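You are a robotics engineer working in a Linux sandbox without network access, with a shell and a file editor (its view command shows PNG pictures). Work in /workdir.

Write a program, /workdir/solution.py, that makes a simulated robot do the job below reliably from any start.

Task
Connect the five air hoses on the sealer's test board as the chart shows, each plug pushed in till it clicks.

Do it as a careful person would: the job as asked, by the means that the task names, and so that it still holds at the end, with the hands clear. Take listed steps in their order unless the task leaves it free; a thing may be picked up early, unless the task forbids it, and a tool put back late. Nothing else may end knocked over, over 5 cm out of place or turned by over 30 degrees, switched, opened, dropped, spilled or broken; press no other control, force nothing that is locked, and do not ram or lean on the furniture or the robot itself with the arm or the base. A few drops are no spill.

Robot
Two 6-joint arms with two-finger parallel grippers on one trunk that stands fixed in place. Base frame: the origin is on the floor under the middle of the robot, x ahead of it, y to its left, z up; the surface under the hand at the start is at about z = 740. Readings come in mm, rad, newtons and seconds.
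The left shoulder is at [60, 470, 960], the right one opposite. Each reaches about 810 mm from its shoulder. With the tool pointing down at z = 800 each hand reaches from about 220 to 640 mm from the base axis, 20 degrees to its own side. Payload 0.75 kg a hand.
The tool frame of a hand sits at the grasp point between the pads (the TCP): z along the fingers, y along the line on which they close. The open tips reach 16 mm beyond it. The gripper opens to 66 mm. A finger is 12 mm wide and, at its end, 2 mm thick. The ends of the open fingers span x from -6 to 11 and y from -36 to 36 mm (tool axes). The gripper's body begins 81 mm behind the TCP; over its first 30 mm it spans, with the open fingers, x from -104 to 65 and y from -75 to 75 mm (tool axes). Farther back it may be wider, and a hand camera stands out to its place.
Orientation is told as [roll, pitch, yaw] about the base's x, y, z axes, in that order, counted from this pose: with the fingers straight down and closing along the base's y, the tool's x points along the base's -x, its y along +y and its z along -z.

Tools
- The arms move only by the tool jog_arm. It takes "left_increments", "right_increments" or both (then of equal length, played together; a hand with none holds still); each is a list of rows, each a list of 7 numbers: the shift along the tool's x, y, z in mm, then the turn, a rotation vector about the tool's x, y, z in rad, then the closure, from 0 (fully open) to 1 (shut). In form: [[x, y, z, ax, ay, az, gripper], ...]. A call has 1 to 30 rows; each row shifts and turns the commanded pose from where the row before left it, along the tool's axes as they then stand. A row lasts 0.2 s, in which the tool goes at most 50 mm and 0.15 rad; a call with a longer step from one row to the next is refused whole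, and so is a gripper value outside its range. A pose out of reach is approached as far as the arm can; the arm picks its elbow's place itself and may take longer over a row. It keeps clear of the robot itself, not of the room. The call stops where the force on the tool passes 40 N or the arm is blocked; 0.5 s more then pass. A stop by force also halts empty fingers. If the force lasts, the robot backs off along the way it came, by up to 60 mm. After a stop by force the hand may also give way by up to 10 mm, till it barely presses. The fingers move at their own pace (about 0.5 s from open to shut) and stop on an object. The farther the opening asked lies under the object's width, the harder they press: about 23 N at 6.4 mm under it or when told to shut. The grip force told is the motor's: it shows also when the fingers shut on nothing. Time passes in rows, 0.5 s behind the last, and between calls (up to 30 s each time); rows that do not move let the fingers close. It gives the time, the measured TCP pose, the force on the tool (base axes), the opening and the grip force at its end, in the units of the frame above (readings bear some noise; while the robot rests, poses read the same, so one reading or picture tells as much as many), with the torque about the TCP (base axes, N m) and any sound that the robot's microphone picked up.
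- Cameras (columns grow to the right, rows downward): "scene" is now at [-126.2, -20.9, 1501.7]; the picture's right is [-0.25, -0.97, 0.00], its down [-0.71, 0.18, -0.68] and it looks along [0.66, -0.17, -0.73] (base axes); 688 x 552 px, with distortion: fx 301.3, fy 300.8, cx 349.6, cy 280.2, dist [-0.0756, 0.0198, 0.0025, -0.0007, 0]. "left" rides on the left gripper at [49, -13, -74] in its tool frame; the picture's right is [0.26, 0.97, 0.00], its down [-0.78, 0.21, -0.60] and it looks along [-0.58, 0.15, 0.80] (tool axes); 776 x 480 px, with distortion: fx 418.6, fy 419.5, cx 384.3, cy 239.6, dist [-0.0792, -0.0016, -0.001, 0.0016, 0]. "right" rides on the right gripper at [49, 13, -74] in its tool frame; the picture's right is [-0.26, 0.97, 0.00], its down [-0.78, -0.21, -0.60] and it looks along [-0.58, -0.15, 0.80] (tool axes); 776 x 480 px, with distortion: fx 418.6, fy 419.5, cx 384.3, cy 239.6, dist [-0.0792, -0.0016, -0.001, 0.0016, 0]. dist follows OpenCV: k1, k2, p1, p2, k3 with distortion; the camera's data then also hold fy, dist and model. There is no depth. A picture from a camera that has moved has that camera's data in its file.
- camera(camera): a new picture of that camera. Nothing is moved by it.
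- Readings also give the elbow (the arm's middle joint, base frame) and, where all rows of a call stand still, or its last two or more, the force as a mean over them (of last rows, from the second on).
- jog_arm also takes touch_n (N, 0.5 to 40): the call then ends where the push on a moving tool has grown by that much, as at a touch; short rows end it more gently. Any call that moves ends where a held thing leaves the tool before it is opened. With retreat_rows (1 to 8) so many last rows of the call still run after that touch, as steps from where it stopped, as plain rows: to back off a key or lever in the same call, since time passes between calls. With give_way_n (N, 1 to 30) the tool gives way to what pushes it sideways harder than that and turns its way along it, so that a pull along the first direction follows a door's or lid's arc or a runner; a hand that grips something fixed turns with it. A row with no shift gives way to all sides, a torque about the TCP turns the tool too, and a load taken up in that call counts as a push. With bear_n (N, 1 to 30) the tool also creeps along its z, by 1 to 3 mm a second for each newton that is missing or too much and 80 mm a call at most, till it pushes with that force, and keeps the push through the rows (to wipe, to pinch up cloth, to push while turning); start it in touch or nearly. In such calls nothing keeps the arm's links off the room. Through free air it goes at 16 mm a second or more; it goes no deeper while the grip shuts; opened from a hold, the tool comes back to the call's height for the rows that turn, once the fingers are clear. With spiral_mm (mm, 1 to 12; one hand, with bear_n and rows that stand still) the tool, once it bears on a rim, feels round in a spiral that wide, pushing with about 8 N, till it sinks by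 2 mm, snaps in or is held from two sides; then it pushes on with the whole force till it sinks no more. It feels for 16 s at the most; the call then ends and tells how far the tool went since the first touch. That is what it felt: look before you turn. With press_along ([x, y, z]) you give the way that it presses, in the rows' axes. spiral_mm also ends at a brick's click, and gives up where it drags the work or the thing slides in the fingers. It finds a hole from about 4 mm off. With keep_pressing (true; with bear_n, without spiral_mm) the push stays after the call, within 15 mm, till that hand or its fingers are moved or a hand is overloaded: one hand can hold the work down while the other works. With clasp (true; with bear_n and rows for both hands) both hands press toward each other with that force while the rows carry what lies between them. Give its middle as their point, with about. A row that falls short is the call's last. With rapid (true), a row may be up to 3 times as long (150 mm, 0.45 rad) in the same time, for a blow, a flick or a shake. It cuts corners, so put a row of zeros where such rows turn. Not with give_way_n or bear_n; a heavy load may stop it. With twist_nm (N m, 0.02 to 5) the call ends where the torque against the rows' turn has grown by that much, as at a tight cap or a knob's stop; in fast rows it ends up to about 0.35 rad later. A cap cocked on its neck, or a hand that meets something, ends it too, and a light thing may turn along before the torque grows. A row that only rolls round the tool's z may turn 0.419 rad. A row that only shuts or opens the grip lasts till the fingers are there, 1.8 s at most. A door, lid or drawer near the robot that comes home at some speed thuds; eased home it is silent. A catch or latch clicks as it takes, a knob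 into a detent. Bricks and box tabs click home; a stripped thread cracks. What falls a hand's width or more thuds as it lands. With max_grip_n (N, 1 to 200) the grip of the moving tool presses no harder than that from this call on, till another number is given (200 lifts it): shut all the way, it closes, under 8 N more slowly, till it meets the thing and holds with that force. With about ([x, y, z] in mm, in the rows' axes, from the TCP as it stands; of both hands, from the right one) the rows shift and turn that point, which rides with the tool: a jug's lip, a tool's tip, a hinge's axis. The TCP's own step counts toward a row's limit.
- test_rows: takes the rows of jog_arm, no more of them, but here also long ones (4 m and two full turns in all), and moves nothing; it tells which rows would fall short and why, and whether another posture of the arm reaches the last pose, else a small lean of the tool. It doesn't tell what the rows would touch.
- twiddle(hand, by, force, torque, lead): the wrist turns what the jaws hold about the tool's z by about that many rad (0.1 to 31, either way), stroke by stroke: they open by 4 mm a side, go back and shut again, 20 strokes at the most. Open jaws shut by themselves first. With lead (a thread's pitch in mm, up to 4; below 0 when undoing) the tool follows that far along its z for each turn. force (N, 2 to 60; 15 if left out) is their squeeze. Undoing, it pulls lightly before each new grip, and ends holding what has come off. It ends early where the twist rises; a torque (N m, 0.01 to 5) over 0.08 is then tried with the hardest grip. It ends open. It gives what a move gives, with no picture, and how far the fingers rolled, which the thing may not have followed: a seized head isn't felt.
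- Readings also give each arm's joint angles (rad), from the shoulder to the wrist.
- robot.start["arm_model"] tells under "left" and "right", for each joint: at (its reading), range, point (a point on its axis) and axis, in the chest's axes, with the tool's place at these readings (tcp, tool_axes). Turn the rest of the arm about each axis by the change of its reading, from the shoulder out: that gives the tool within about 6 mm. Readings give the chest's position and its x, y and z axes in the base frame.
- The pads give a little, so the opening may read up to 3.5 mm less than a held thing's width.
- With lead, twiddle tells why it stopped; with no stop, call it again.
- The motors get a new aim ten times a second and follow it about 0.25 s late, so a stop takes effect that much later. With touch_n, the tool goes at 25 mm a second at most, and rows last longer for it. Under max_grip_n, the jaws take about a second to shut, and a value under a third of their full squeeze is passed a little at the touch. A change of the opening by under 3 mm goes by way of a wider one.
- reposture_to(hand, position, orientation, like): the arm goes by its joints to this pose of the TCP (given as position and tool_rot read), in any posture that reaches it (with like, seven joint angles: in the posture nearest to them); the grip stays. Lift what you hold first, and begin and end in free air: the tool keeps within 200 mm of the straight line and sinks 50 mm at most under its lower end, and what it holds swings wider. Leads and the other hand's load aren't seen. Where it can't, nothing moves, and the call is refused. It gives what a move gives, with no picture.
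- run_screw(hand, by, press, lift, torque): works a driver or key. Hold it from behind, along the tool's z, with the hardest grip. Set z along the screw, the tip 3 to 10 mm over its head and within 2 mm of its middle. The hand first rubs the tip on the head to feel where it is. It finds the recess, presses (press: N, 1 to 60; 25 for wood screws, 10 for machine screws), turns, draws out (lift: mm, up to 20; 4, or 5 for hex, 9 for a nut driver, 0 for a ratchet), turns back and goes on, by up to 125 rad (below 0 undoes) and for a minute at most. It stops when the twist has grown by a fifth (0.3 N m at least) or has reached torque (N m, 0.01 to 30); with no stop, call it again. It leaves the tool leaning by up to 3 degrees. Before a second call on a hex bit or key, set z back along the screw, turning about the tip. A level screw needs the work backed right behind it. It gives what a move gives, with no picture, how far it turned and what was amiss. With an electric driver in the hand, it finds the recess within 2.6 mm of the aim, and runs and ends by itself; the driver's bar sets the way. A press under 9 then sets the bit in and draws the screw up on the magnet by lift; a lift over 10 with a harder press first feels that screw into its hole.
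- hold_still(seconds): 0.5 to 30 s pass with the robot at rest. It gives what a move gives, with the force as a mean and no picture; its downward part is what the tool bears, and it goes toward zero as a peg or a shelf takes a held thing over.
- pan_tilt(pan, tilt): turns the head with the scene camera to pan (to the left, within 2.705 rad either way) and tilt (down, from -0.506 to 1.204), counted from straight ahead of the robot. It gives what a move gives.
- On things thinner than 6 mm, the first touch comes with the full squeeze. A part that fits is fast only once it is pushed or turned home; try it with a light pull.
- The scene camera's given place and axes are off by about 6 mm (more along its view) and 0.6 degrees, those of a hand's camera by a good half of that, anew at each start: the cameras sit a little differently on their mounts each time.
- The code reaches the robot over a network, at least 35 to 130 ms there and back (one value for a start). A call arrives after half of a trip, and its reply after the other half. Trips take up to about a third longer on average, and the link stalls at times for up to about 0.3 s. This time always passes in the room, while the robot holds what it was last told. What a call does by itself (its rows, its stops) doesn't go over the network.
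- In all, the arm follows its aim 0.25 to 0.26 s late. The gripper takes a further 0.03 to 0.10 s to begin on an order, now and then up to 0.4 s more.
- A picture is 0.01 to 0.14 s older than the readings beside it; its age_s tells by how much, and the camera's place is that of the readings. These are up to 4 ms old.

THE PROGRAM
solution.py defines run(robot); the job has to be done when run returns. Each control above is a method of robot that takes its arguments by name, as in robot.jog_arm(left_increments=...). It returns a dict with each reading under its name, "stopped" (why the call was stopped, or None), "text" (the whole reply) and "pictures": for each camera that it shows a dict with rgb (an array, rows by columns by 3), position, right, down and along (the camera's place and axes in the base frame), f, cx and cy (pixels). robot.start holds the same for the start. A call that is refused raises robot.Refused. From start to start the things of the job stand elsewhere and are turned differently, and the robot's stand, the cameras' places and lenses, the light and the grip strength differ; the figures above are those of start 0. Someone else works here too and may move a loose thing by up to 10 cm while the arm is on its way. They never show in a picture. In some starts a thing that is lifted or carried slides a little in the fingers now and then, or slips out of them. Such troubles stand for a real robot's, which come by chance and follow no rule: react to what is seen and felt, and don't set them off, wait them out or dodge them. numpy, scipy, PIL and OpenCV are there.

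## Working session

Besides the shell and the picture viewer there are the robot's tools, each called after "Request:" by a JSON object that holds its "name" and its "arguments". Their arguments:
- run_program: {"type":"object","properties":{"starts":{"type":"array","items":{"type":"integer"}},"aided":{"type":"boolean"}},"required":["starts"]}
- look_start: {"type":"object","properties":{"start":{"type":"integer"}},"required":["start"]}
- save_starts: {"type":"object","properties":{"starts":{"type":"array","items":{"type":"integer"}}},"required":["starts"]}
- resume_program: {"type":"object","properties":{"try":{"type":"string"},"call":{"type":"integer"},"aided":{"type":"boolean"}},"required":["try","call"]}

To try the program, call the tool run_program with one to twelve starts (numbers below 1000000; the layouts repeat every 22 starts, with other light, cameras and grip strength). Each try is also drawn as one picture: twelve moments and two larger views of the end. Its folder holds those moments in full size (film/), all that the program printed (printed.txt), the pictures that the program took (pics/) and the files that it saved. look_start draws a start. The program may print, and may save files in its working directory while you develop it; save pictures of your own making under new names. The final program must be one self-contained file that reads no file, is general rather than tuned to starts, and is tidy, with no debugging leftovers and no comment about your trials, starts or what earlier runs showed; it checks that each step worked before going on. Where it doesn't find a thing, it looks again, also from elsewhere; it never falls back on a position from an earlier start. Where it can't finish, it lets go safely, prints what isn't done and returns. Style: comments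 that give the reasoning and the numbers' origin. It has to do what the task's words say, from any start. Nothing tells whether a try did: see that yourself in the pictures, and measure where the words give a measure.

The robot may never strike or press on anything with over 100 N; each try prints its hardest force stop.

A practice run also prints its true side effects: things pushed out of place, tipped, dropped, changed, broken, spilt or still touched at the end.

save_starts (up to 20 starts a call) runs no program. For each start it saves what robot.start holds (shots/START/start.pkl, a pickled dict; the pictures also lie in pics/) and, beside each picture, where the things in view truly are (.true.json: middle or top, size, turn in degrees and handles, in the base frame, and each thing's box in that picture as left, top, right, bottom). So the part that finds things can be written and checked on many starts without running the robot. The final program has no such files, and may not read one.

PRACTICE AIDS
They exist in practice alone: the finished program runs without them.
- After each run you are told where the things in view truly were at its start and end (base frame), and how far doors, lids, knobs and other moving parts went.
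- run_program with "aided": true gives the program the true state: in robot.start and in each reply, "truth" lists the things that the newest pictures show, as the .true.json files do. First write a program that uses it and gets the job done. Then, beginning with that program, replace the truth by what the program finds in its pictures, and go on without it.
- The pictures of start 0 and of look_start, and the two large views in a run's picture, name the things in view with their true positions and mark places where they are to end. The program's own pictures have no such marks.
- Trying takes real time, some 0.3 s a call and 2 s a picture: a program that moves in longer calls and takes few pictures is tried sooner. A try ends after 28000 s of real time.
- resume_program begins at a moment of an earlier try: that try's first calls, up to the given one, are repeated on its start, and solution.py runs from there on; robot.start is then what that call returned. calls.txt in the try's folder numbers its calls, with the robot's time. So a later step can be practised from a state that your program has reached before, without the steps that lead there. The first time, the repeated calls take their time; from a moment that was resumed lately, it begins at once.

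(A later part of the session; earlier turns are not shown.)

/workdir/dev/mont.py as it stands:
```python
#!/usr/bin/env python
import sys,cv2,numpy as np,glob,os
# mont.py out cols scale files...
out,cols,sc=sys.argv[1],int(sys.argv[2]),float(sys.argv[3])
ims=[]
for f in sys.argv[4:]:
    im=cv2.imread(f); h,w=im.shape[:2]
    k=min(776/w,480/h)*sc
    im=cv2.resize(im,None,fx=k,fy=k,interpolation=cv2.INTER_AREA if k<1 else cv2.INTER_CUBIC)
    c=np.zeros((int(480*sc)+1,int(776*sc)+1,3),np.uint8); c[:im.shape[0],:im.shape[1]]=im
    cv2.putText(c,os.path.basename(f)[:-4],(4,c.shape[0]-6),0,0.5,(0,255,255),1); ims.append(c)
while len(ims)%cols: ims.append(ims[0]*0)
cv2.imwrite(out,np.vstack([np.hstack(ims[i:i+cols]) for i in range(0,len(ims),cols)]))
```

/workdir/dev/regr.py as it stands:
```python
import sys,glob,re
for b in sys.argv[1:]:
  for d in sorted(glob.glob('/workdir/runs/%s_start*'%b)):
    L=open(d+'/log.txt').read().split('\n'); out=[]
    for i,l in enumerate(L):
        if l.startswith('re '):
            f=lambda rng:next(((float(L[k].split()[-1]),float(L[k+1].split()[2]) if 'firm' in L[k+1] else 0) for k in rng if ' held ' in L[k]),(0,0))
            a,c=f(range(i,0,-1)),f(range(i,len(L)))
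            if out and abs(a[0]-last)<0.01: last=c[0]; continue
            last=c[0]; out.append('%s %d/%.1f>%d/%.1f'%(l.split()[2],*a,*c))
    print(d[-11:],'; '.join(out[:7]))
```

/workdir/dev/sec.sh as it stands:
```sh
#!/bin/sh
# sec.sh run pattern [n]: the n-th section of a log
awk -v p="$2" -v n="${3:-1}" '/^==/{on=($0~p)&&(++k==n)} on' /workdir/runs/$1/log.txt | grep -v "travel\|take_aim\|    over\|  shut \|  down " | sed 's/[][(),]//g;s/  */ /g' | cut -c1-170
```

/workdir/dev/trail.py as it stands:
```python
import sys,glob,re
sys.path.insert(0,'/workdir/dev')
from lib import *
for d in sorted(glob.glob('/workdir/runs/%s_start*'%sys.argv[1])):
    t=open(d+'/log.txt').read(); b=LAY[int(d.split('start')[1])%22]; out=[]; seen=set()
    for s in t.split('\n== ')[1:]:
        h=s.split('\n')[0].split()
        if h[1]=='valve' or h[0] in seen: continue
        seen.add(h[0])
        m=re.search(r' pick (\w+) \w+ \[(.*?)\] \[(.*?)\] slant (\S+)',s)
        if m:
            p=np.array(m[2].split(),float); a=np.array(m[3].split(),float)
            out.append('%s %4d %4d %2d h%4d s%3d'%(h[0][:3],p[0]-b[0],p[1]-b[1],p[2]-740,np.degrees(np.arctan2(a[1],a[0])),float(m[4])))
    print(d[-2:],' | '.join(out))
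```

Request:
{"name": "run_program", "arguments": {"starts": [56,57,58,59,60,61,62,63,64,65,72,74]}}

```text
start 56: the program ran to its end; ended at 672 s after 435 calls; force stops 0; side effects: none; picture: runs/017_start56/film.png
truly, at the start (base frame, mm): black air hose middle [369.0, 0.0, 744.0]; black hose plug middle [365.0, 148.0, 747.0], turned 114.0 degrees; black hose plug middle [373.0, -148.0, 747.0], turned 101.0 degrees; blue air hose middle [358.0, 210.0, 743.0]; blue hose plug middle [365.0, 388.0, 747.0], turned 98.0 degrees; blue hose plug middle [350.0, 33.0, 747.0], turned 119.0 degrees; red air hose middle [267.0, -260.0, 743.0]; red hose plug middle [272.0, -82.0, 747.0], turned 106.0 degrees; red hose plug middle [263.0, -438.0, 747.0], turned 108.0 degrees; yellow air hose middle [265.0, 212.0, 743.0]; yellow hose plug middle [266.0, 390.0, 747.0], turned 114.0 degrees; yellow hose plug middle [265.0, 34.0, 747.0], turned 101.0 degrees; green air hose middle [360.0, -207.0, 743.0]; green hose plug middle [357.0, -29.0, 747.0], turned 105.0 degrees; green hose plug middle [363.0, -385.0, 747.0], turned 108.0 degrees
truly, at the end (base frame, mm): black air hose middle [553.0, -27.0, 873.0]; black hose plug middle [595.0, -60.0, 803.0], turned 110.0 degrees; black hose plug middle [495.0, -30.0, 797.0], turned 177.0 degrees; blue air hose middle [566.0, 92.0, 877.0]; blue hose plug middle [570.0, 150.0, 803.0], turned 18.0 degrees; blue hose plug middle [495.0, 50.0, 797.0], turned 180.0 degrees; red air hose middle [557.0, 98.0, 872.0]; red hose plug middle [495.0, 10.0, 798.0], turned 0.0 degrees; red hose plug middle [570.0, 200.0, 803.0], turned 161.0 degrees; yellow air hose middle [557.0, -158.0, 871.0]; yellow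 hose plug middle [570.0, -260.0, 804.0], turned 21.0 degrees; yellow hose plug middle [495.0, -70.0, 797.0], turned 180.0 degrees; green air hose middle [566.0, -151.0, 877.0]; green hose plug middle [495.0, -110.0, 797.0], turned 2.0 degrees; green hose plug middle [570.0, -210.0, 804.0], turned -148.0 degrees
IN P; IN OUT; IN A; IN UP; IN D; IN OPEN; M B; re B; IN B; IN DOWN; re C; IN C; IN SHUT; All five hoses are connected.
sim 672 real 1127 cpu 78 pics 110

start 57: the program ran to its end; ended at 673 s after 440 calls; force stops 0; side effects: none; picture: runs/017_start57/film.png
truly, at the start (base frame, mm): black air hose middle [396.0, -159.0, 744.0]; black hose plug middle [388.0, -11.0, 747.0], turned 118.0 degrees; black hose plug middle [404.0, -306.0, 747.0], turned 103.0 degrees; blue air hose middle [361.0, 66.0, 743.0]; blue hose plug middle [361.0, 244.0, 747.0], turned 90.0 degrees; blue hose plug middle [363.0, -112.0, 747.0], turned 115.0 degrees; red air hose middle [366.0, -414.0, 743.0]; red hose plug middle [311.0, -245.0, 747.0], turned 126.0 degrees; red hose plug middle [423.0, -583.0, 747.0], turned 128.0 degrees; yellow air hose middle [379.0, 136.0, 745.0]; yellow hose plug middle [427.0, 304.0, 747.0], turned -3.0 degrees; yellow hose plug middle [308.0, -27.0, 747.0], turned 162.0 degrees; green air hose middle [317.0, -340.0, 743.0]; green hose plug middle [263.0, -170.0, 747.0], turned 122.0 degrees; green hose plug middle [371.0, -509.0, 747.0], turned 124.0 degrees
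truly, at the end (base frame, mm): black air hose middle [561.0, -128.0, 869.0]; black hose plug middle [495.0, -130.0, 797.0], turned 2.0 degrees; black hose plug middle [595.0, -160.0, 803.0], turned -96.0 degrees; blue air hose middle [565.0, -11.0, 879.0]; blue hose plug middle [570.0, 50.0, 803.0], turned -36.0 degrees; blue hose plug middle [495.0, -50.0, 797.0], turned 174.0 degrees; red air hose middle [523.0, -11.0, 830.0]; red hose plug middle [495.0, -90.0, 797.0], turned -3.0 degrees; red hose plug middle [570.0, 100.0, 804.0], turned -99.0 degrees; yellow air hose middle [558.0, -260.0, 871.0]; yellow hose plug middle [570.0, -360.0, 803.0], turned 18.0 degrees; yellow hose plug middle [494.0, -170.0, 797.0], turned 177.0 degrees; green air hose middle [567.0, -254.0, 876.0]; green hose plug middle [495.0, -210.0, 799.0], turned -2.0 degrees; green hose plug middle [570.0, -310.0, 803.0], turned -178.0 degrees
IN P; IN OUT; IN A; IN UP; IN D; IN OPEN; IN B; lay DOWN; IN DOWN; M C; IN C; IN SHUT; All five hoses are connected.
sim 672 real 1078 cpu 78 pics 113

start 58: the program ran to its end; ended at 684 s after 448 calls; force stops 0; side effects: none; picture: runs/017_start58/film.png
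truly, at the start (base frame, mm): black air hose middle [397.0, -66.0, 744.0]; black hose plug middle [386.0, 82.0, 747.0], turned 119.0 degrees; black hose plug middle [408.0, -213.0, 747.0], turned 104.0 degrees; blue air hose middle [327.0, 171.0, 743.0]; blue hose plug middle [321.0, 348.0, 747.0], turned 102.0 degrees; blue hose plug middle [333.0, -7.0, 747.0], turned 125.0 degrees; red air hose middle [275.0, -353.0, 743.0]; red hose plug middle [282.0, -175.0, 747.0], turned 106.0 degrees; red hose plug middle [269.0, -531.0, 747.0], turned 108.0 degrees; yellow air hose middle [292.0, 156.0, 743.0]; yellow hose plug middle [282.0, 334.0, 747.0], turned 117.0 degrees; yellow hose plug middle [302.0, -22.0, 747.0], turned 105.0 degrees; green air hose middle [350.0, -304.0, 743.0]; green hose plug middle [342.0, -126.0, 747.0], turned 107.0 degrees; green hose plug middle [358.0, -482.0, 747.0], turned 109.0 degrees
truly, at the end (base frame, mm): black air hose middle [554.0, -73.0, 871.0]; black hose plug middle [595.0, -110.0, 803.0], turned 124.0 degrees; black hose plug middle [495.0, -80.0, 798.0], turned -178.0 degrees; blue air hose middle [562.0, 43.0, 881.0]; blue hose plug middle [570.0, 100.0, 804.0], turned 35.0 degrees; blue hose plug middle [495.0, 0.0, 798.0], turned 177.0 degrees; red air hose middle [522.0, 39.0, 836.0]; red hose plug middle [495.0, -40.0, 797.0], turned 0.0 degrees; red hose plug middle [570.0, 150.0, 803.0], turned -162.0 degrees; yellow air hose middle [554.0, -213.0, 874.0]; yellow hose plug middle [570.0, -310.0, 803.0], turned -5.0 degrees; yellow hose plug middle [495.0, -120.0, 798.0], turned 180.0 degrees; green air hose middle [564.0, -203.0, 879.0]; green hose plug middle [495.0, -160.0, 797.0], turned 2.0 degrees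; green hose plug middle [570.0, -260.0, 804.0], turned -163.0 degrees
IN P; IN OUT; IN A; IN UP; IN D; IN OPEN; M B; IN B; lay DOWN; re DOWN; IN DOWN; IN C; IN SHUT; All five hoses are connected.
sim 683 real 1070 cpu 79 pics 113

start 59: the program ran to its end; ended at 826 s after 540 calls; force stops 0; side effects: none; picture: runs/017_start59/film.png
truly, at the start (base frame, mm): black air hose middle [315.0, 109.0, 744.0]; black hose plug middle [311.0, 257.0, 747.0], turned 117.0 degrees; black hose plug middle [319.0, -39.0, 747.0], turned 101.0 degrees; blue air hose middle [279.0, 266.0, 743.0]; blue hose plug middle [274.0, 444.0, 747.0], turned 101.0 degrees; blue hose plug middle [284.0, 88.0, 747.0], turned 124.0 degrees; red air hose middle [241.0, -180.0, 743.0]; red hose plug middle [257.0, -3.0, 747.0], turned 103.0 degrees; red hose plug middle [226.0, -358.0, 747.0], turned 105.0 degrees; yellow hose plug middle [220.0, 351.0, 747.0], turned 113.0 degrees; green air hose middle [307.0, -152.0, 743.0]; green hose plug middle [292.0, 26.0, 747.0], turned 109.0 degrees; green hose plug middle [323.0, -329.0, 747.0], turned 112.0 degrees; air line chart middle [747.0, 83.0, 873.0], turned -86.0 degrees
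truly, at the end (base frame, mm): black air hose middle [507.0, 65.0, 876.0]; black hose plug middle [545.0, 40.0, 803.0], turned 85.0 degrees; black hose plug middle [445.0, 70.0, 797.0], turned -170.0 degrees; blue air hose middle [516.0, 192.0, 877.0]; blue hose plug middle [520.0, 250.0, 803.0], turned -42.0 degrees; blue hose plug middle [445.0, 150.0, 797.0], turned -177.0 degrees; red air hose middle [508.0, 199.0, 872.0]; red hose plug middle [445.0, 110.0, 797.0], turned 18.0 degrees; red hose plug middle [520.0, 300.0, 803.0], turned 145.0 degrees; yellow air hose middle [506.0, -58.0, 873.0]; yellow hose plug middle [520.0, -160.0, 803.0], turned 52.0 degrees; yellow hose plug middle [445.0, 30.0, 797.0], turned 144.0 degrees; green air hose middle [515.0, -47.0, 878.0]; green hose plug middle [445.0, -10.0, 797.0], turned 2.0 degrees; green hose plug middle [520.0, -110.0, 803.0], turned -162.0 degrees
re P; IN P; IN OUT; IN A; IN UP; IN D; re OPEN; IN OPEN; IN B; lay DOWN; IN DOWN; re C; IN C; IN SHUT; All five hoses are connected.
sim 825 real 1318 cpu 83 pics 122

start 60: the program ran to its end; ended at 780 s after 521 calls; force stops 0; side effects: none; picture: runs/017_start60/film.png
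truly, at the start (base frame, mm): black air hose middle [351.0, -142.0, 744.0]; black hose plug middle [346.0, 6.0, 747.0], turned 119.0 degrees; black hose plug middle [356.0, -290.0, 747.0], turned 87.0 degrees; blue air hose middle [332.0, 119.0, 743.0]; blue hose plug middle [348.0, 296.0, 747.0], turned 94.0 degrees; blue hose plug middle [315.0, -58.0, 747.0], turned 118.0 degrees; red air hose middle [262.0, -383.0, 743.0]; red hose plug middle [341.0, -226.0, 747.0], turned 36.0 degrees; red hose plug middle [234.0, -553.0, 747.0], turned 141.0 degrees; yellow air hose middle [259.0, 203.0, 743.0]; yellow hose plug middle [287.0, 379.0, 747.0], turned 105.0 degrees; yellow hose plug middle [231.0, 27.0, 747.0], turned 92.0 degrees; green air hose middle [293.0, -297.0, 745.0]; green hose plug middle [256.0, -123.0, 747.0], turned 143.0 degrees; green hose plug middle [326.0, -472.0, 747.0], turned 81.0 degrees
truly, at the end (base frame, mm): black air hose middle [511.0, -81.0, 871.0]; black hose plug middle [445.0, -80.0, 797.0], turned -3.0 degrees; black hose plug middle [545.0, -110.0, 803.0], turned -123.0 degrees; blue air hose middle [511.0, 42.0, 883.0]; blue hose plug middle [520.0, 100.0, 803.0], turned -26.0 degrees; blue hose plug middle [445.0, 0.0, 798.0], turned -178.0 degrees; red air hose middle [470.0, 35.0, 839.0]; red hose plug middle [445.0, -40.0, 797.0], turned -2.0 degrees; red hose plug middle [520.0, 150.0, 803.0], turned -162.0 degrees; yellow air hose middle [508.0, -212.0, 870.0]; yellow hose plug middle [520.0, -310.0, 803.0], turned 21.0 degrees; yellow hose plug middle [445.0, -120.0, 797.0], turned 161.0 degrees; green air hose middle [516.0, -185.0, 865.0]; green hose plug middle [445.0, -160.0, 798.0], turned -35.0 degrees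; green hose plug middle [520.0, -260.0, 803.0], turned -18.0 degrees
IN P; IN OUT; IN A; IN UP; IN D; re OPEN; IN OPEN; IN B; lay DOWN; IN DOWN; re C; IN C; IN SHUT; All five hoses are connected.
sim 780 real 1244 cpu 93 pics 125

start 61: the program ran to its end; ended at 671 s after 452 calls; force stops 0; side effects: none; picture: runs/017_start61/film.png
truly, at the start (base frame, mm): black air hose middle [377.0, -160.0, 744.0]; black hose plug middle [383.0, -12.0, 747.0], turned 113.0 degrees; black hose plug middle [372.0, -308.0, 747.0], turned 98.0 degrees; blue air hose middle [384.0, 185.0, 743.0]; blue hose plug middle [423.0, 359.0, 747.0], turned 87.0 degrees; blue hose plug middle [343.0, 12.0, 747.0], turned 110.0 degrees; red air hose middle [346.0, -310.0, 743.0]; red hose plug middle [296.0, -140.0, 747.0], turned 96.0 degrees; red hose plug middle [394.0, -481.0, 747.0], turned 107.0 degrees; yellow air hose middle [324.0, 120.0, 743.0]; yellow hose plug middle [370.0, 292.0, 747.0], turned 99.0 degrees; yellow hose plug middle [278.0, -52.0, 747.0], turned 86.0 degrees; green air hose middle [321.0, -317.0, 745.0]; green hose plug middle [356.0, -143.0, 747.0], turned 172.0 degrees; green hose plug middle [310.0, -492.0, 747.0], turned 8.0 degrees
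truly, at the end (base frame, mm): black air hose middle [557.0, -78.0, 872.0]; black hose plug middle [495.0, -80.0, 797.0], turned 2.0 degrees; black hose plug middle [595.0, -110.0, 803.0], turned -106.0 degrees; blue air hose middle [564.0, 42.0, 880.0]; blue hose plug middle [570.0, 100.0, 803.0], turned -1.0 degrees; blue hose plug middle [495.0, 0.0, 797.0], turned 177.0 degrees; red air hose middle [521.0, 38.0, 831.0]; red hose plug middle [570.0, 150.0, 803.0], turned -71.0 degrees; red hose plug middle [495.0, -40.0, 797.0], turned -37.0 degrees; yellow air hose middle [558.0, -211.0, 872.0]; yellow hose plug middle [570.0, -310.0, 804.0], turned -13.0 degrees; yellow hose plug middle [495.0, -120.0, 797.0], turned -163.0 degrees; green air hose middle [566.0, -204.0, 877.0]; green hose plug middle [495.0, -160.0, 798.0], turned -18.0 degrees; green hose plug middle [570.0, -260.0, 803.0], turned 170.0 degrees
IN P; IN OUT; IN A; IN UP; IN D; IN OPEN; IN B; lay DOWN; re DOWN; IN DOWN; IN C; IN SHUT; All five hoses are connected.
sim 670 real 1088 cpu 72 pics 110

start 62: the program ran to its end; ended at 662 s after 445 calls; force stops 0; side effects: none; picture: runs/017_start62/film.png
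truly, at the start (base frame, mm): black air hose middle [348.0, -54.0, 744.0]; black hose plug middle [357.0, 93.0, 747.0], turned 112.0 degrees; black hose plug middle [339.0, -202.0, 747.0], turned 96.0 degrees; blue air hose middle [304.0, 219.0, 743.0]; blue hose plug middle [300.0, 397.0, 747.0], turned 101.0 degrees; blue hose plug middle [307.0, 41.0, 747.0], turned 124.0 degrees; red air hose middle [303.0, -284.0, 744.0]; red hose plug middle [248.0, -115.0, 747.0], turned 13.0 degrees; red hose plug middle [351.0, -454.0, 747.0], turned -173.0 degrees; yellow hose plug middle [222.0, -8.0, 747.0], turned 104.0 degrees; green air hose middle [301.0, -279.0, 744.0]; green hose plug middle [291.0, -103.0, 747.0], turned 12.0 degrees; green hose plug middle [309.0, -456.0, 747.0], turned -169.0 degrees; air line chart middle [723.0, -52.0, 873.0], turned -85.0 degrees
truly, at the end (base frame, mm): black air hose middle [507.0, -31.0, 873.0]; black hose plug middle [445.0, -30.0, 797.0], turned 1.0 degrees; black hose plug middle [545.0, -60.0, 803.0], turned -113.0 degrees; blue air hose middle [514.0, 93.0, 881.0]; blue hose plug middle [520.0, 150.0, 804.0], turned -3.0 degrees; blue hose plug middle [445.0, 50.0, 797.0], turned 177.0 degrees; red air hose middle [473.0, 85.0, 844.0]; red hose plug middle [520.0, 200.0, 803.0], turned 51.0 degrees; red hose plug middle [445.0, 10.0, 798.0], turned 179.0 degrees; yellow air hose middle [508.0, -158.0, 870.0]; yellow hose plug middle [520.0, -260.0, 803.0], turned 32.0 degrees; yellow hose plug middle [445.0, -70.0, 797.0], turned 160.0 degrees; green air hose middle [518.0, -156.0, 876.0]; green hose plug middle [445.0, -110.0, 798.0], turned -2.0 degrees; green hose plug middle [520.0, -210.0, 803.0], turned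 177.0 degrees
IN P; IN OUT; IN A; IN UP; IN D; IN OPEN; IN B; lay DOWN; IN DOWN; re C; IN C; IN SHUT; All five hoses are connected.
sim 662 real 1108 cpu 80 pics 113

start 63: the program ran to its end; ended at 643 s after 420 calls; force stops 0; side effects: none; picture: runs/017_start63/film.png
truly, at the start (base frame, mm): black air hose middle [345.0, -71.0, 744.0]; black hose plug middle [381.0, 73.0, 747.0], turned 25.0 degrees; black hose plug middle [302.0, -212.0, 747.0], turned 164.0 degrees; blue air hose middle [354.0, 234.0, 743.0]; blue hose plug middle [362.0, 412.0, 747.0], turned 97.0 degrees; blue hose plug middle [346.0, 56.0, 747.0], turned 121.0 degrees; red air hose middle [292.0, -178.0, 743.0]; red hose plug middle [318.0, -2.0, 747.0], turned 97.0 degrees; red hose plug middle [268.0, -355.0, 747.0], turned 100.0 degrees; yellow air hose middle [281.0, 192.0, 743.0]; yellow hose plug middle [291.0, 370.0, 747.0], turned 111.0 degrees; yellow hose plug middle [271.0, 14.0, 747.0], turned 98.0 degrees; green air hose middle [341.0, -272.0, 744.0]; green hose plug middle [254.0, -120.0, 747.0], turned 37.0 degrees; green hose plug middle [390.0, -442.0, 747.0], turned -168.0 degrees
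truly, at the end (base frame, mm): black air hose middle [552.0, -34.0, 877.0]; black hose plug middle [495.0, -30.0, 797.0], turned -3.0 degrees; black hose plug middle [595.0, -60.0, 803.0], turned -105.0 degrees; blue air hose middle [566.0, 91.0, 878.0]; blue hose plug middle [570.0, 150.0, 804.0], turned 32.0 degrees; blue hose plug middle [495.0, 50.0, 797.0], turned -178.0 degrees; red air hose middle [555.0, 102.0, 873.0]; red hose plug middle [495.0, 10.0, 797.0], turned -14.0 degrees; red hose plug middle [570.0, 200.0, 803.0], turned -146.0 degrees; yellow air hose middle [561.0, -158.0, 868.0]; yellow hose plug middle [570.0, -260.0, 803.0], turned 35.0 degrees; yellow hose plug middle [495.0, -70.0, 797.0], turned 179.0 degrees; green air hose middle [571.0, -132.0, 854.0]; green hose plug middle [570.0, -210.0, 803.0], turned 126.0 degrees; green hose plug middle [495.0, -110.0, 798.0], turned -166.0 degrees
IN P; IN OUT; IN A; IN UP; IN D; IN OPEN; IN B; IN DOWN; re C; IN C; IN SHUT; All five hoses are connected.
sim 642 real 1051 cpu 71 pics 104

start 64: the program ran to its end; ended at 680 s after 435 calls; force stops 0; side effects: none; picture: runs/017_start64/film.png
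truly, at the start (base frame, mm): black air hose middle [452.0, -95.0, 744.0]; black hose plug middle [447.0, 53.0, 747.0], turned 117.0 degrees; black hose plug middle [459.0, -243.0, 747.0], turned 106.0 degrees; blue air hose middle [437.0, 111.0, 743.0]; blue hose plug middle [503.0, 274.0, 747.0], turned 43.0 degrees; blue hose plug middle [399.0, -62.0, 747.0], turned 101.0 degrees; red air hose middle [346.0, -362.0, 743.0]; red hose plug middle [347.0, -184.0, 747.0], turned 108.0 degrees; red hose plug middle [345.0, -540.0, 747.0], turned 110.0 degrees; yellow air hose middle [328.0, 55.0, 743.0]; yellow hose plug middle [318.0, 233.0, 747.0], turned 117.0 degrees; yellow hose plug middle [338.0, -123.0, 747.0], turned 105.0 degrees; green air hose middle [446.0, -365.0, 743.0]; green hose plug middle [400.0, -193.0, 747.0], turned 125.0 degrees; green hose plug middle [503.0, -532.0, 747.0], turned 140.0 degrees
truly, at the end (base frame, mm): black air hose middle [608.0, -121.0, 867.0]; black hose plug middle [645.0, -160.0, 803.0], turned 126.0 degrees; black hose plug middle [545.0, -130.0, 798.0], turned -178.0 degrees; blue air hose middle [611.0, -8.0, 881.0]; blue hose plug middle [620.0, 50.0, 804.0], turned 35.0 degrees; blue hose plug middle [545.0, -50.0, 797.0], turned 158.0 degrees; red air hose middle [569.0, -12.0, 831.0]; red hose plug middle [545.0, -90.0, 797.0], turned 0.0 degrees; red hose plug middle [620.0, 100.0, 803.0], turned -158.0 degrees; yellow air hose middle [608.0, -258.0, 870.0]; yellow hose plug middle [620.0, -360.0, 804.0], turned 17.0 degrees; yellow hose plug middle [545.0, -170.0, 797.0], turned 178.0 degrees; green air hose middle [618.0, -249.0, 875.0]; green hose plug middle [545.0, -210.0, 798.0], turned -1.0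 degrees; green hose plug middle [620.0, -310.0, 803.0], turned 176.0 degrees
IN P; IN OUT; IN A; IN UP; IN D; IN OPEN; IN B; lay DOWN; re DOWN; IN DOWN; IN C; IN SHUT; All five hoses are connected.
sim 680 real 1102 cpu 80 pics 111

start 65: the program ran to its end; ended at 705 s after 460 calls; force stops 0; side effects: none; picture: runs/017_start65/film.png
truly, at the start (base frame, mm): black air hose middle [355.0, -5.0, 744.0]; black hose plug middle [358.0, 143.0, 747.0], turned 114.0 degrees; black hose plug middle [352.0, -153.0, 747.0], turned 99.0 degrees; blue air hose middle [255.0, 113.0, 745.0]; blue hose plug middle [313.0, 276.0, 747.0], turned 156.0 degrees; blue hose plug middle [281.0, -49.0, 747.0], turned 34.0 degrees; red air hose middle [229.0, -320.0, 743.0]; red hose plug middle [234.0, -143.0, 747.0], turned 107.0 degrees; red hose plug middle [226.0, -498.0, 747.0], turned 109.0 degrees; yellow air hose middle [283.0, 173.0, 743.0]; yellow hose plug middle [254.0, 347.0, 747.0], turned 87.0 degrees; yellow hose plug middle [314.0, 0.0, 747.0], turned 77.0 degrees; green air hose middle [335.0, -377.0, 743.0]; green hose plug middle [292.0, -204.0, 747.0], turned 118.0 degrees; green hose plug middle [379.0, -549.0, 747.0], turned 121.0 degrees; air line chart middle [722.0, -50.0, 873.0], turned -92.0 degrees
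truly, at the end (base frame, mm): black air hose middle [507.0, -73.0, 869.0]; black hose plug middle [545.0, -110.0, 803.0], turned 104.0 degrees; black hose plug middle [445.0, -80.0, 797.0], turned 177.0 degrees; blue air hose middle [519.0, 27.0, 868.0]; blue hose plug middle [445.0, 0.0, 797.0], turned -20.0 degrees; blue hose plug middle [520.0, 100.0, 804.0], turned 108.0 degrees; red air hose middle [471.0, 36.0, 840.0]; red hose plug middle [445.0, -40.0, 797.0], turned 0.0 degrees; red hose plug middle [520.0, 150.0, 804.0], turned -176.0 degrees; yellow air hose middle [505.0, -212.0, 874.0]; yellow hose plug middle [520.0, -310.0, 805.0], turned -7.0 degrees; yellow hose plug middle [445.0, -120.0, 797.0], turned -171.0 degrees; green air hose middle [515.0, -198.0, 878.0]; green hose plug middle [445.0, -160.0, 798.0], turned 3.0 degrees; green hose plug middle [520.0, -260.0, 803.0], turned 180.0 degrees
IN P; IN OUT; IN A; IN UP; IN D; re OPEN; IN OPEN; M B; re B; IN B; lay DOWN; IN DOWN; IN C; IN SHUT; All five hoses are connected.
sim 704 real 1158 cpu 85 pics 117

start 72: the program ran to its end; ended at 667 s after 439 calls; force stops 0; side effects: none; picture: runs/017_start72/film.png
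truly, at the start (base frame, mm): black air hose middle [337.0, 51.0, 744.0]; black hose plug middle [335.0, 199.0, 747.0], turned 116.0 degrees; black hose plug middle [339.0, -97.0, 747.0], turned 101.0 degrees; blue air hose middle [302.0, 266.0, 743.0]; blue hose plug middle [300.0, 444.0, 747.0], turned 100.0 degrees; blue hose plug middle [304.0, 88.0, 747.0], turned 124.0 degrees; red air hose middle [225.0, -235.0, 743.0]; red hose plug middle [218.0, -57.0, 747.0], turned 110.0 degrees; red hose plug middle [232.0, -413.0, 747.0], turned 112.0 degrees; yellow air hose middle [240.0, 268.0, 743.0]; yellow hose plug middle [233.0, 445.0, 747.0], turned 116.0 degrees; yellow hose plug middle [246.0, 90.0, 747.0], turned 104.0 degrees; green air hose middle [307.0, -222.0, 743.0]; green hose plug middle [266.0, -49.0, 747.0], turned 117.0 degrees; green hose plug middle [348.0, -396.0, 747.0], turned 120.0 degrees; air line chart middle [725.0, 74.0, 873.0], turned -91.0 degrees
truly, at the end (base frame, mm): black air hose middle [513.0, 29.0, 830.0]; black hose plug middle [545.0, -10.0, 803.0], turned 70.0 degrees; black hose plug middle [445.0, 20.0, 798.0], turned -177.0 degrees; blue air hose middle [518.0, 141.0, 876.0]; blue hose plug middle [520.0, 200.0, 803.0], turned -3.0 degrees; blue hose plug middle [445.0, 100.0, 798.0], turned 178.0 degrees; red air hose middle [508.0, 147.0, 871.0]; red hose plug middle [445.0, 60.0, 797.0], turned 3.0 degrees; red hose plug middle [520.0, 250.0, 804.0], turned 146.0 degrees; yellow air hose middle [507.0, -108.0, 872.0]; yellow hose plug middle [521.0, -210.0, 803.0], turned 28.0 degrees; yellow hose plug middle [445.0, -20.0, 798.0], turned 162.0 degrees; green air hose middle [516.0, -100.0, 879.0]; green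 hose plug middle [445.0, -60.0, 798.0], turned 2.0 degrees; green hose plug middle [520.0, -160.0, 803.0], turned -178.0 degrees
IN P; re OUT; IN OUT; IN A; IN UP; IN D; IN OPEN; re B; IN B; IN DOWN; re C; IN C; IN SHUT; All five hoses are connected.
sim 667 real 1111 cpu 74 pics 107

start 74: the program ran to its end; ended at 815 s after 587 calls; force stops 0; side effects: none; picture: runs/017_start74/film.png
truly, at the start (base frame, mm): black air hose middle [483.0, -72.0, 749.0]; black hose plug middle [562.0, 51.0, 755.0], turned 142.0 degrees; black hose plug middle [431.0, -210.0, 747.0], turned -17.0 degrees; blue air hose middle [414.0, 70.0, 743.0]; blue hose plug middle [429.0, 247.0, 747.0], turned 102.0 degrees; blue hose plug middle [401.0, -107.0, 747.0], turned 119.0 degrees; red air hose middle [315.0, -352.0, 743.0]; red hose plug middle [314.0, -174.0, 747.0], turned 108.0 degrees; red hose plug middle [317.0, -530.0, 747.0], turned 110.0 degrees; yellow air hose middle [352.0, 146.0, 743.0]; yellow hose plug middle [358.0, 324.0, 747.0], turned 112.0 degrees; yellow hose plug middle [347.0, -32.0, 747.0], turned 100.0 degrees; green air hose middle [405.0, -355.0, 743.0]; green hose plug middle [367.0, -181.0, 747.0], turned 117.0 degrees; green hose plug middle [444.0, -529.0, 747.0], turned 119.0 degrees
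truly, at the end (base frame, mm): black air hose middle [609.0, -125.0, 869.0]; black hose plug middle [645.0, -160.0, 803.0], turned 48.0 degrees; black hose plug middle [545.0, -130.0, 797.0], turned -124.0 degrees; blue air hose middle [612.0, -8.0, 881.0]; blue hose plug middle [620.0, 50.0, 803.0], turned 17.0 degrees; blue hose plug middle [545.0, -50.0, 797.0], turned 176.0 degrees; red air hose middle [567.0, -10.0, 831.0]; red hose plug middle [545.0, -90.0, 797.0], turned 2.0 degrees; red hose plug middle [620.0, 100.0, 803.0], turned 178.0 degrees; yellow air hose middle [607.0, -258.0, 872.0]; yellow hose plug middle [620.0, -360.0, 803.0], turned 36.0 degrees; yellow hose plug middle [545.0, -170.0, 797.0], turned 176.0 degrees; green air hose middle [614.0, -247.0, 878.0]; green hose plug middle [545.0, -210.0, 797.0], turned 0.0 degrees; green hose plug middle [620.0, -310.0, 804.0], turned -180.0 degrees
IN P; IN OUT; IN A; IN UP; IN D; IN OPEN; IN B; lay DOWN; re DOWN; IN DOWN; IN C; lay SHUT; IN SHUT; All five hoses are connected.
sim 815 real 1319 cpu 78 pics 119
```

```bash
cd /workdir; grep -H "MISHAP\|note" runs/017_*/log.txt | cut -c10-170; python dev/bias.py 017; python dev/regr.py 017; python dev/trail.py 017; grep -B6 "^IN valve D" runs/017_start57/log.txt; grep -B6 "^IN gate SHUT" runs/017_start65/log.txt;  grep -B6 "^IN valve C" runs/016_start50/log.txt; cat runs/017_start65/printed.txt | tail -3; ls runs/017_start65 | grep -v jpg
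```

```text
start56/log.txt:MISHAP no clear way for the arm
start57/log.txt:MISHAP the hand has no room at the plug
start58/log.txt:   note 308.2 ["left hand out of reach, approached as far as the arm can: row 25 (row 25: the arm can't take that pose from this posture; short b
start58/log.txt:MISHAP no clear way for the arm
start59/log.txt:   note 637.9 ['stopped in row 9 (left hand): the held thing left the tool; the commanded pose is now the measured one']
start59/log.txt:MISHAP view the left arm was stopped: stopped in row 9 (left hand): the held thing left the tool; the commanded pose is now the measured one
start59/log.txt:   note 642.3 ['heard: thud']
start65/log.txt:MISHAP no clear way for the arm
P 12 [ -1.8   0.2  61.7 182.9   0.8] [ 0.4  0.2  6.4 37.4  2.8]
OUT 12 [ -1.2   0.1  57.3 201.3  60.8] [ 0.3  0.2  1.5 11.8  4.9]
A 12 [ -1.6   0.3  58.4 219.5  -4.2] [ 0.3  0.2  1.2 14.2  7.6]
UP 12 [-1.4  0.2 60.3 80.   0. ] [ 0.5  0.2  3.7 10.5  0. ]
D 12 [ -1.3   0.2  59.1 197.    0. ] [ 0.4  0.2  1.4 16.   0. ]
OPEN 12 [-1.  -0.  62.5 71.4  0. ] [0.4 0.2 5.  8.4 0. ]
B 12 [ -1.2   0.2  62.9 143.8   0. ] [ 1.   0.4  5.3 27.9  0. ]
DOWN 12 [-1.6  0.2 62.  43.5  0. ] [ 0.3  0.3  3.1 10.5  0. ]
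C 12 [ -1.    0.   66.4 122.5   0. ] [ 0.6  0.2  5.6 28.7  0. ]
SHUT 12 [-1.3  0.2 60.6 46.8  0. ] [0.4 0.3 2.5 6.  0. ]
30 61 81 [ -1.5   0.2  58.5 148.2   8.4] [ 0.4  0.3  1.3 68.5 22.2]
61 69 28 [-1.2  0.1 63.8 95.1  0. ] [ 0.4  0.3  2.  52.7  0. ]
69 80 11 [-0.5 -0.1 73.2 94.2  0.9] [ 0.8  0.3  2.1 24.1  2.9]
miss; t59 B s73 [-1.3  0.4]; t59 B s73 [-0.3  1. ]; t59 DOWN s60 [ 0.1 -1.3]; t59 DOWN s60 [ 0.7 -1.2]; t59 DOWN s61 [ 1.9 -1.5]; t59 DOWN s59 [-1.8 -1. ]; t60 B s58 [ 0.2 -0.4]; t60 B s58 [ 0.7 -0.1]; t60 B s58 [2.1 0.2]; t61 DOWN s61 [-0.4  1. ]; t74 SHUT s65 [-2.2 -1.7]
017_start56 B 105/3.0>63/8.2; C 88/3.7>63/7.6
017_start57 
017_start58 DOWN 88/3.0>59/7.7
017_start59 P 78/5.8>69/8.3; OPEN 108/0.9>59/6.3; C 90/1.6>60/7.4
017_start60 OPEN 64/2.2>58/7.0; C 88/2.8>66/7.1
017_start61 DOWN 86/4.2>59/7.8
017_start62 C 89/1.3>58/7.1
017_start63 C 90/3.5>62/8.0
017_start64 DOWN 87/4.0>59/7.7
017_start65 OPEN 87/4.0>62/7.8; B 90/2.2>64/8.0
017_start72 OUT 88/2.1>57/7.7; B 88/2.5>59/7.9; C 104/2.3>60/8.0
017_start74 DOWN 88/3.0>58/7.3
56 bla -115 -161  9 h-150 s 57 | blu  -50  357 10 h  96 s 57 | gre -184 -268  6 h-150 s 57 | red -168  233  8 h 150 s 57 | yel -168 -224  8 h-156 s 57
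57 bla -133 -153  8 h-161 s 57 | blu -195  252  8 h 156 s 57 | gre -136 -342  5 h-119 s 57 | red -254   -1  6 h 161 s 57 | yel -180 -227  8 h-156 s 57
58 bla -130 -164  6 h-156 s 57 | blu  -60  343 12 h  96 s 57 | gre -191 -305  7 h-143 s 57 | red -188 -183  7 h-143 s 90 | yel -180 -249  5 h-147 s 57
59 bla -114 -168  9 h-147 s 57 | blu -210  240  8 h 156 s 57 | gre  -10 -346 11 h -84 s108 | red -172  244  6 h 143 s 57 | yel -174 -240  8 h-156 s 57
60 bla -154 -154 11 h-147 s 57 | blu -140  288  8 h 143 s 65 | gre -150 -203  6 h-156 s 57 | red -167 -170  7 h-143 s 90 | yel -168 -235  7 h-150 s 57
61 bla -106 -176  8 h-139 s 57 | blu -110  330  7 h 122 s 57 | gre -131 -335  7 h-126 s 57 | red -165 -147  7 h-143 s 90 | yel -147 -235  6 h-147 s 65
62 bla -107 -180 10 h-143 s 57 | blu -136  310  7 h 135 s 57 | gre -177 -315  6 h-135 s 57 | red -169 -160  8 h-147 s 65 | yel -174 -235  7 h-150 s 57
63 bla -125 -156  6 h-156 s 57 | blu  -54  361 11 h  90 s 57 | gre -173 -247  7 h-143 s 57 | red -155  274  6 h 135 s 57 | yel -175 -226  9 h-150 s 57
64 bla -151 -151 10 h-147 s 57 | blu  -48  356 10 h  83 s 57 | gre -108 -321 11 h-126 s 57 | red -122 -208  7 h-113 s 90 | yel -157 -243  8 h-143 s 57
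65 bla -109 -161 13 h-156 s 57 | blu -173  261  6 h 147 s 57 | gre   -9 -330 14 h -90 s 90 | red -181 -175  8 h-143 s 65 | yel -170 -243  6 h-143 s 57
72 bla -143 -170  7 h-143 s 90 | blu -126  332  9 h 126 s 73 | gre  -42 -345  9 h-108 s 57 | red -181  237  6 h 156 s 57 | yel -178 -227  9 h-150 s 57
74 bla -100 -159 10 h-143 s 65 | blu  -48  372 12 h  96 s 57 | gre    2 -317 15 h -84 s 73 | red -103 -198  8 h-113 s108 | yel -168 -215  6 h-150 s 57
    push [ 0.3  0.4 -4. ] 2.6 12.8 
    push [ 0.4  0.4 -5.6] 3.8 12.8 
    push [ 0.3  0.1 -7.5] 4.83 12.8 
    push [ 0.5  0.3 -8.8] 6.21 12.8 
    push [  0.5   0.3 -10.9] 7.14 12.8 snap
    pull 0.08
IN valve D d060
    push [-0.3  0.4 -4.2] 1.8 12.5 
    push [-0.7  0.3 -6.3] 2.75 12.5 
    push [-0.5  0.2 -7.5] 4.21 12.5 
    push [-0.4  0.1 -8. ] 6.05 12.5 
    push [ -0.5   0.  -11. ] 6.47 12.5 snap
    pull 0.15
IN gate SHUT d116
    push [ 0.   0.  -3.3] 2.46 12.6 
    push [ 0.3  0.1 -5.7] 3.32 12.6 
    push [ 0.2  0.  -6.7] 4.71 12.6 
    push [ 0.2  0.1 -7.4] 6.23 12.6 
    push [  0.1  -0.1 -10.6] 6.74 12.6 snap
    pull -0.21
IN valve C d160
IN P; IN OUT; IN A; IN UP; IN D; re OPEN; IN OPEN; M B; re B; IN B; lay DOWN; IN DOWN; IN C; IN SHUT; All five hoses are connected.
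sim 704 real 1158 cpu 85 pics 117
calls.txt
film
film.png
log.txt
pics
printed.txt
solution.py
views.pkl
```

```bash
cd /workdir; dev/sec.sh 017_start59 "red kicker" | grep -v "firm" | cut -c1-100| sed -n 1,75p | awk '/push/{p=$0;next} {if(p)print p; p=""; print}'
```

```text
== red kicker DOWN 549.1
 d082 search 267. 322. 310. 315. 747. -0.8 0.6 0. 0.76
 pick left red 309.9 314.6 746.5 -0.8 0.6 0. slant 57.0 lean 0.0 along 0 24.0 cost 0.97
 d083 plug 0.74 True 309.8 314.7 748.1 -46.7 33.1 -1.6
 d084 close 0.73 True 310.1 314.5 748.8 -46.9 32.9 0.1
 d085 held 0.72 True w 12.9 -1. -0.1 8.4 58.35
 carry kicker DOWN 0.0 1.27
 d086 board 0.78 44 0.1 -0. -0. 0.2 0.2 -0.1
 d086 held 0.72 True w 12.5 -1. -0.1 8.4 59.05
 d087 board 0.56 49 0.1 0. -0. 0.2 0.1 0.2
 d087 held 0.73 True w 12.5 -1. -0.1 8.4 59.39
 try -1.1 0
 push 1.2 1.3 -1.3 7.04 12.5 
 d088 board 0.47 65 0.1 0.1 -0. 0.2 -0.1 0.1
 d088 held 0.7 True w 12.5 -0.9 -0.1 8.4 60.32
 MISS depth 0.53
 d089 board 0.69 37 0.1 -0. 0. 0. 0.3 -0.3
 d089 held 0.72 True w 12.5 -1. -0.1 8.4 59.89
 try -0.4 0
 push 1.1 1.2 -1. 7.09 12.5 
 d090 board 0.5 66 0.2 0. -0.1 0.1 0.4 0.1
 d090 held 0.71 True w 12.5 -1. -0.2 8.4 60.24
 MISS depth 0.43
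 d091 board 0.66 36 0.1 -0.1 -0. -0.1 0.2 -0.1
 d091 held 0.72 True w 12.5 -1. -0.2 8.4 59.79
 try 1.4 0
 push 0.5 1.5 -0.8 6.37 12.5 
 d092 board 0.47 60 0.2 -0. -0. -0. 0.1 -0.2
 d092 held 0.68 True w 12.5 -0.9 -0.1 8.4 61.22
 MISS depth 0.59
 d093 board 0.65 37 0.1 -0. 0. -0. 0.1 0. 
 d093 held 0.73 True w 12.5 -1. -0.2 8.4 60.24
 try -2.6 0
 push 0.8 1. -1.3 7.08 12.5 
 d094 board 0.5 73 0.2 0.1 -0.1 -0. 0.2 0.1
 d094 held 0.67 True w 12.9 -1. -0.2 8.4 59.67
 MISS depth 2.94
lay kicker DOWN 328.1 264.1 747.5 -15.4 55.2 -0. 
 set -3.5 -1.2 1.2 -7.4 3.4 10.7
 note 637.9 'stopped in row 9 left hand: the held thing left the tool; the commanded pose is now the
MISHAP view the left arm was stopped: stopped in row 9 left hand: the held thing left the tool; the 
 note 642.3 'heard: thud'
 d095 search 305. 284. 334. 314. 746. -0.8 0.6 -0.1 0.76
 pick left red 334.1 313.9 746.4 -0.8 0.6 -0.1 slant 57.0 lean 0.0 along 0 24.0 cost 0.96
 d096 plug 0.75 True 333.9 313.6 749.1 -45.4 35. -1.7
 d097 close 0.67 True 334. 313.6 749. -45.5 34.9 -0.8
 d098 held 0.75 True w 12.5 1.8 -0.1 12.1 57.34
 carry kicker DOWN 0.0 1.11
 d099 board 0.76 28 0. -0. 0. 0.1 -0.1 0.4
 d099 held 0.74 True w 12.5 1.7 -0.1 12.2 58.77
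 d100 board 0.73 41 0.1 -0. 0. 0. 0.2 -0.1
 d100 held 0.73 True w 12.5 1.7 -0.1 12.3 59.35
 try -1.1 0
 push -0.1 -0.3 -12.3 7.77 12.9 snap
 pull 0.06
```

```bash
cd /workdir; dev/sec.sh 017_start74 "yellow gate" | grep -v "firm" | cut -c1-100|  awk '/push/{p=$0;n++;next} {if(p)print n,p; p="";n=0; print}' | head -50
```

```text
== yellow gate SHUT 610.1
 d099 search 380. -380. 413. -345. 746. -0.9 -0.5 0. 0.71
 pick right yellow 413.4 -345.2 746. -0.9 -0.5 0. slant 57.0 lean 0.0 along 0 24.0 cost 0.96
 d100 plug 0.73 True 413.7 -345. 748.1 -50. -27.9 -1.3
 d101 close 0.7 True 413.3 -345.1 748.5 -50.1 -27.8 0.2
 d102 held 0.69 True w 12.8 -3.1 0.2 6.7 57.57
 carry gate SHUT 0.0 1.24
 d103 board 0.6 65 0. -0. 0. 0.2 -0.4 0.4
 d103 held 0.72 True w 12.8 -2.7 0.1 6.5 62.2
 d104 board 0.4 50 0. -0. 0. -0.1 -0.2 0.3
 d104 held 0.74 True w 12.8 -3. 0.1 6.6 59.58
 try -1.1 0
14  push 0.1 0.1 -9.3 20.94 12.8 
 d105 board 0.31 56 0.1 -0.2 0. 0.2 -0. 0.5
 d105 held 0.58 True w 12.8 -3. 0.3 6.4 60.92
 MISS depth 9.05
12  push -0.6 -0.1 -9.3 21.31 12.8 
 d106 board 0.42 54 0. -0. 0. -0.1 -0.5 0.1
 d106 held 0.73 True w 12.8 -3.3 0.3 6.7 62.16
 try -0.4 0
15  push -0.5 -0. -9.1 21.38 12.8 
 d107 board 0.28 51 0.1 0.1 -0.3 -0.3 -0.6 -0.4
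 d107 held 0.59 True w 12.8 -3.4 0.3 6.8 61.4
 MISS depth 9.0
12  push -0.5 -0.1 -9.1 21.48 12.8 
 d108 board 0.44 53 0. -0. 0.1 -0.1 -0.2 -0. 
 d108 held 0.73 True w 12.8 -3.5 0.2 6.9 61.91
 try 1.4 0
14  push -0.7 -0.1 -9.1 20.81 12.8 
 d109 board 0.25 47 0.3 -0.1 -0.3 1.3 -0.7 2.8
 d109 held 0.58 True w 12.8 -4.5 0. 7.8 63.57
 MISS depth 8.68
12  push 1.6 -0.5 -8.6 21.27 12.8 
 d110 board 0.45 43 -0. 0. 0. 0. -0.3 -0.1
 d110 held 0.64 True w 12.8 -4.6 -0. 8.1 66.01
 try -2.6 0
4  push 0.4 -1.7 -0.6 5.92 12.8 
 d111 board 0.27 47 0.2 -0.1 -0.1 0.9 -0.4 1.8
 d111 held 0.69 True w 12.8 -5.4 -0.2 8.9 65.7
 MISS depth 0.18
lay gate SHUT 440.7 -311.7 747. -31.9 -47.6 -0. 
 set -1.5 -0.4 -1. -5.7 -3.0 3.0
 d112 search 455. -304. 440. -317. 747. -0.9 -0.3 -0. 0.67
 pick right yellow 439.8 -317.1 746.7 -0.9 -0.3 -0. slant 65.0 lean 0.0 along 0 24.0 cost 1.16
 d113 plug 0.7 True 439.9 -316.4 748.5 -53.9 -19. -3.3
 d114 close 0.69 True 440. -316.5 748.6 -54. -18.9 -1.9
 d115 held 0.74 True w 12.8 3.9 0.2 11.7 65.32
 carry gate SHUT 0.0 0.82
 d116 board 0.84 25 0. 0. 0. -0.2 -0.2 0.2
 d116 held 0.75 True w 12.8 4. 0.2 11.6 66.2
```

```bash
cd /workdir; awk '/^== red kicker/{on=1} on' runs/017_start59/log.txt | grep "over\|push\|try\|down\|shut" | head -24 | sed 's/[][(),]//g;s/  */ /g'; grep -n "^ *[0-9]*.*63[0-9]\.\|^ *[0-9]*.*64[0-3]\." runs/017_start59/calls.txt | cut -c1-150 | head; cat > dev/along.py <<'EOF'
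import sys,glob,re,numpy as np
for b in sys.argv[1:]:
  for d in sorted(glob.glob('/workdir/runs/%s_start*'%b)):
    out=[]; st=0
    for l in open(d+'/log.txt'):
        if l.startswith('=='): s=l.split()[3]
        if l.startswith(' pick'): st=1
        if l.startswith('re '): st=0
        if l.startswith('   firm') and st:
            a=float(l.split()[3])
            if st==1: out.append('%s %.0f'%(s[:2],a)); st=2
            elif abs(a-last)>1.5: out[-1]+='>%.0f'%a
            last=a
    print(d[-2:],', '.join(out))
EOF
python dev/along.py 016 017;  cd runs/017_start59;  python /workdir/dev/mont.py /workdir/tmp/a.png 2 0.8 d084_close_red.jpg d085_held_red.jpg d088_held_red.jpg d094_held_red.jpg
```

```text
 down 4.7 0.2 13. 3.6 -0. 11.5 -2.9 1.7 2.8
 shut 12.9 30.0 -3.6 2.3 4.1
 try -1.1 0
 over 1.1 1. 6.7
 over 0.6 3. 3.3
 over -0.1 1.2 1.8
 over -0.2 1.4 1.4
 push 0.2 1.8 -0.8 0.83 12.5 
 push 1.1 1.4 -1.1 2.84 12.5 
 push 1.2 1.3 -1.2 4.94 12.5 
 push 1.2 1.3 -1.3 7.04 12.5 
 try -0.4 0
 over 0.6 -0.1 6.4
 over 0.9 0.3 5.3
 push 0.2 0.8 2.4 0.46 12.5 
 push -0.3 1.7 -0.6 0.9 12.5 
 push 0.6 1.5 -0.9 2.85 12.5 
 push 1. 1.2 -1. 4.95 12.5 
 push 1.1 1.2 -1. 7.09 12.5 
 try 1.4 0
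 over -0.5 0.4 4.9
 over -0.7 -0.2 2.9
 push -1. 1.9 -0.8 0.02 12.5 
 push 0.1 1.7 -0.6 2.22 12.5 
411:411 630.6 s jog_arm
412:412 631.7 s jog_arm
413:413 632.7 s jog_arm
414:414 633.7 s jog_arm
415:415 635.4 s jog_arm
416:416 637.9 s jog_arm
417:417 638.8 s reposture_to
418:418 642.3 s jog_arm
419:419 643.9 s jog_arm
44 P 1, OU 1, OU -2, A 1, UP -1, D 1, OP 1, B -1, DO -0, DO -0, C 1, SH 6
45 P 1, OU 1, A -1, UP -1, D -0, OP -0, B -1, DO -1, DO -1, C 1, SH 1
46 P 1, OU 1, OU -0, A -0, UP -0, D 1, OP -4, B 0, DO -1, DO -1, C -1, SH 2
47 P -0, OU -1, OU 0, A -1, UP -3, D 2, OP -2, B 2, DO 1, C 1, SH 1
48 P 2, OU 1, OU 2, A 2, UP 0, D -0, OP 2, B 2, DO -1, DO -0, C 0, SH 0
49 P -0, OU 0, OU 0, A 0, A 0, A 1, UP -1, D -1, OP 2, B 1, DO -2, DO -0, C -1, SH 1
50 P -3, OU -2, OU -0, OU -2, OU 0, OU -0, OU -1, A -1, UP 0, D 1, OP 1, B -1, DO 1, C 1, SH 2, OU 21, OU 20, OU 21, OU 22, OU 21, OU 21
51 P 2, OU -0, OU 0, A 3, UP -0, D 0, OP 2, B -3, DO 2, C 2, SH 1
52 P -1, OU 0, OU -3, A 0, UP 1, D 1, OP -1, B 1, DO 2, DO 2, C 2, SH -1
53 P 1, OU -2, OU 0, A 2, UP -2, D -0, OP 0, B -0, DO 3, C 2, SH -1
54 P -1, OU -1, OU -1, OU 0, OU 0, OU -1, OU 0, A 1, UP -0, D 2, OP 5, B 0, DO 0, C -3, SH 1
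55 P 2, OU -1, OU -0, A 0, UP 1, D 2, OP -0, B -0, DO 0, DO 1, C -0, SH 2
56 P -1, OU -0, A 1, UP -0, D 0, OP -2, B 0, DO 3, C -3, SH 3
57 P 2, OU -1, A 1, UP 1, D -0, OP -1, B -0, DO 0, DO -1, C -1, SH 1
58 P 3, OU -1, A 1, UP 0, D 2, OP -1, B 0, DO -2, DO 0, C -2, SH 4
59 P -2, OU -2, A 1, UP -1, D 1, OP -1, B -1, DO 6, DO 1, C 0, SH 0
60 P -0, OU -0, A 0, UP 2, D 0, OP -1, B 2, DO 1, DO 1, C -3, SH 0
61 P 1, OU -2, A -1, UP -1, D -0, OP 1, B -0, DO -2, DO 1, C -0, SH -1
62 P 1, OU -2, A 0, UP 1, D 0, OP -0, B -0, DO -1, DO 0, C -2, SH 4
63 P 1, OU 0, A 1, UP -1, D 1, OP -0, B -1, DO -0, C -1, SH -0
64 P -3, OU -2, A 2, UP -1, D 1, OP 2>-0, B 1, DO -1, DO 2, C 1, SH 5
65 P 1, OU 0, A -0, UP -0, D -0, OP 1, B -0, DO -1, DO -1, C 0, SH 6
72 P -1, OU -1, A -0, UP -3, D 1, OP -2, B 2, DO 5, C 2, SH 0
74 P -1, OU -1, A -0, UP -1, D 2, OP 1, B -1, DO 1, DO 1, C -2, SH 8, SH -0
```

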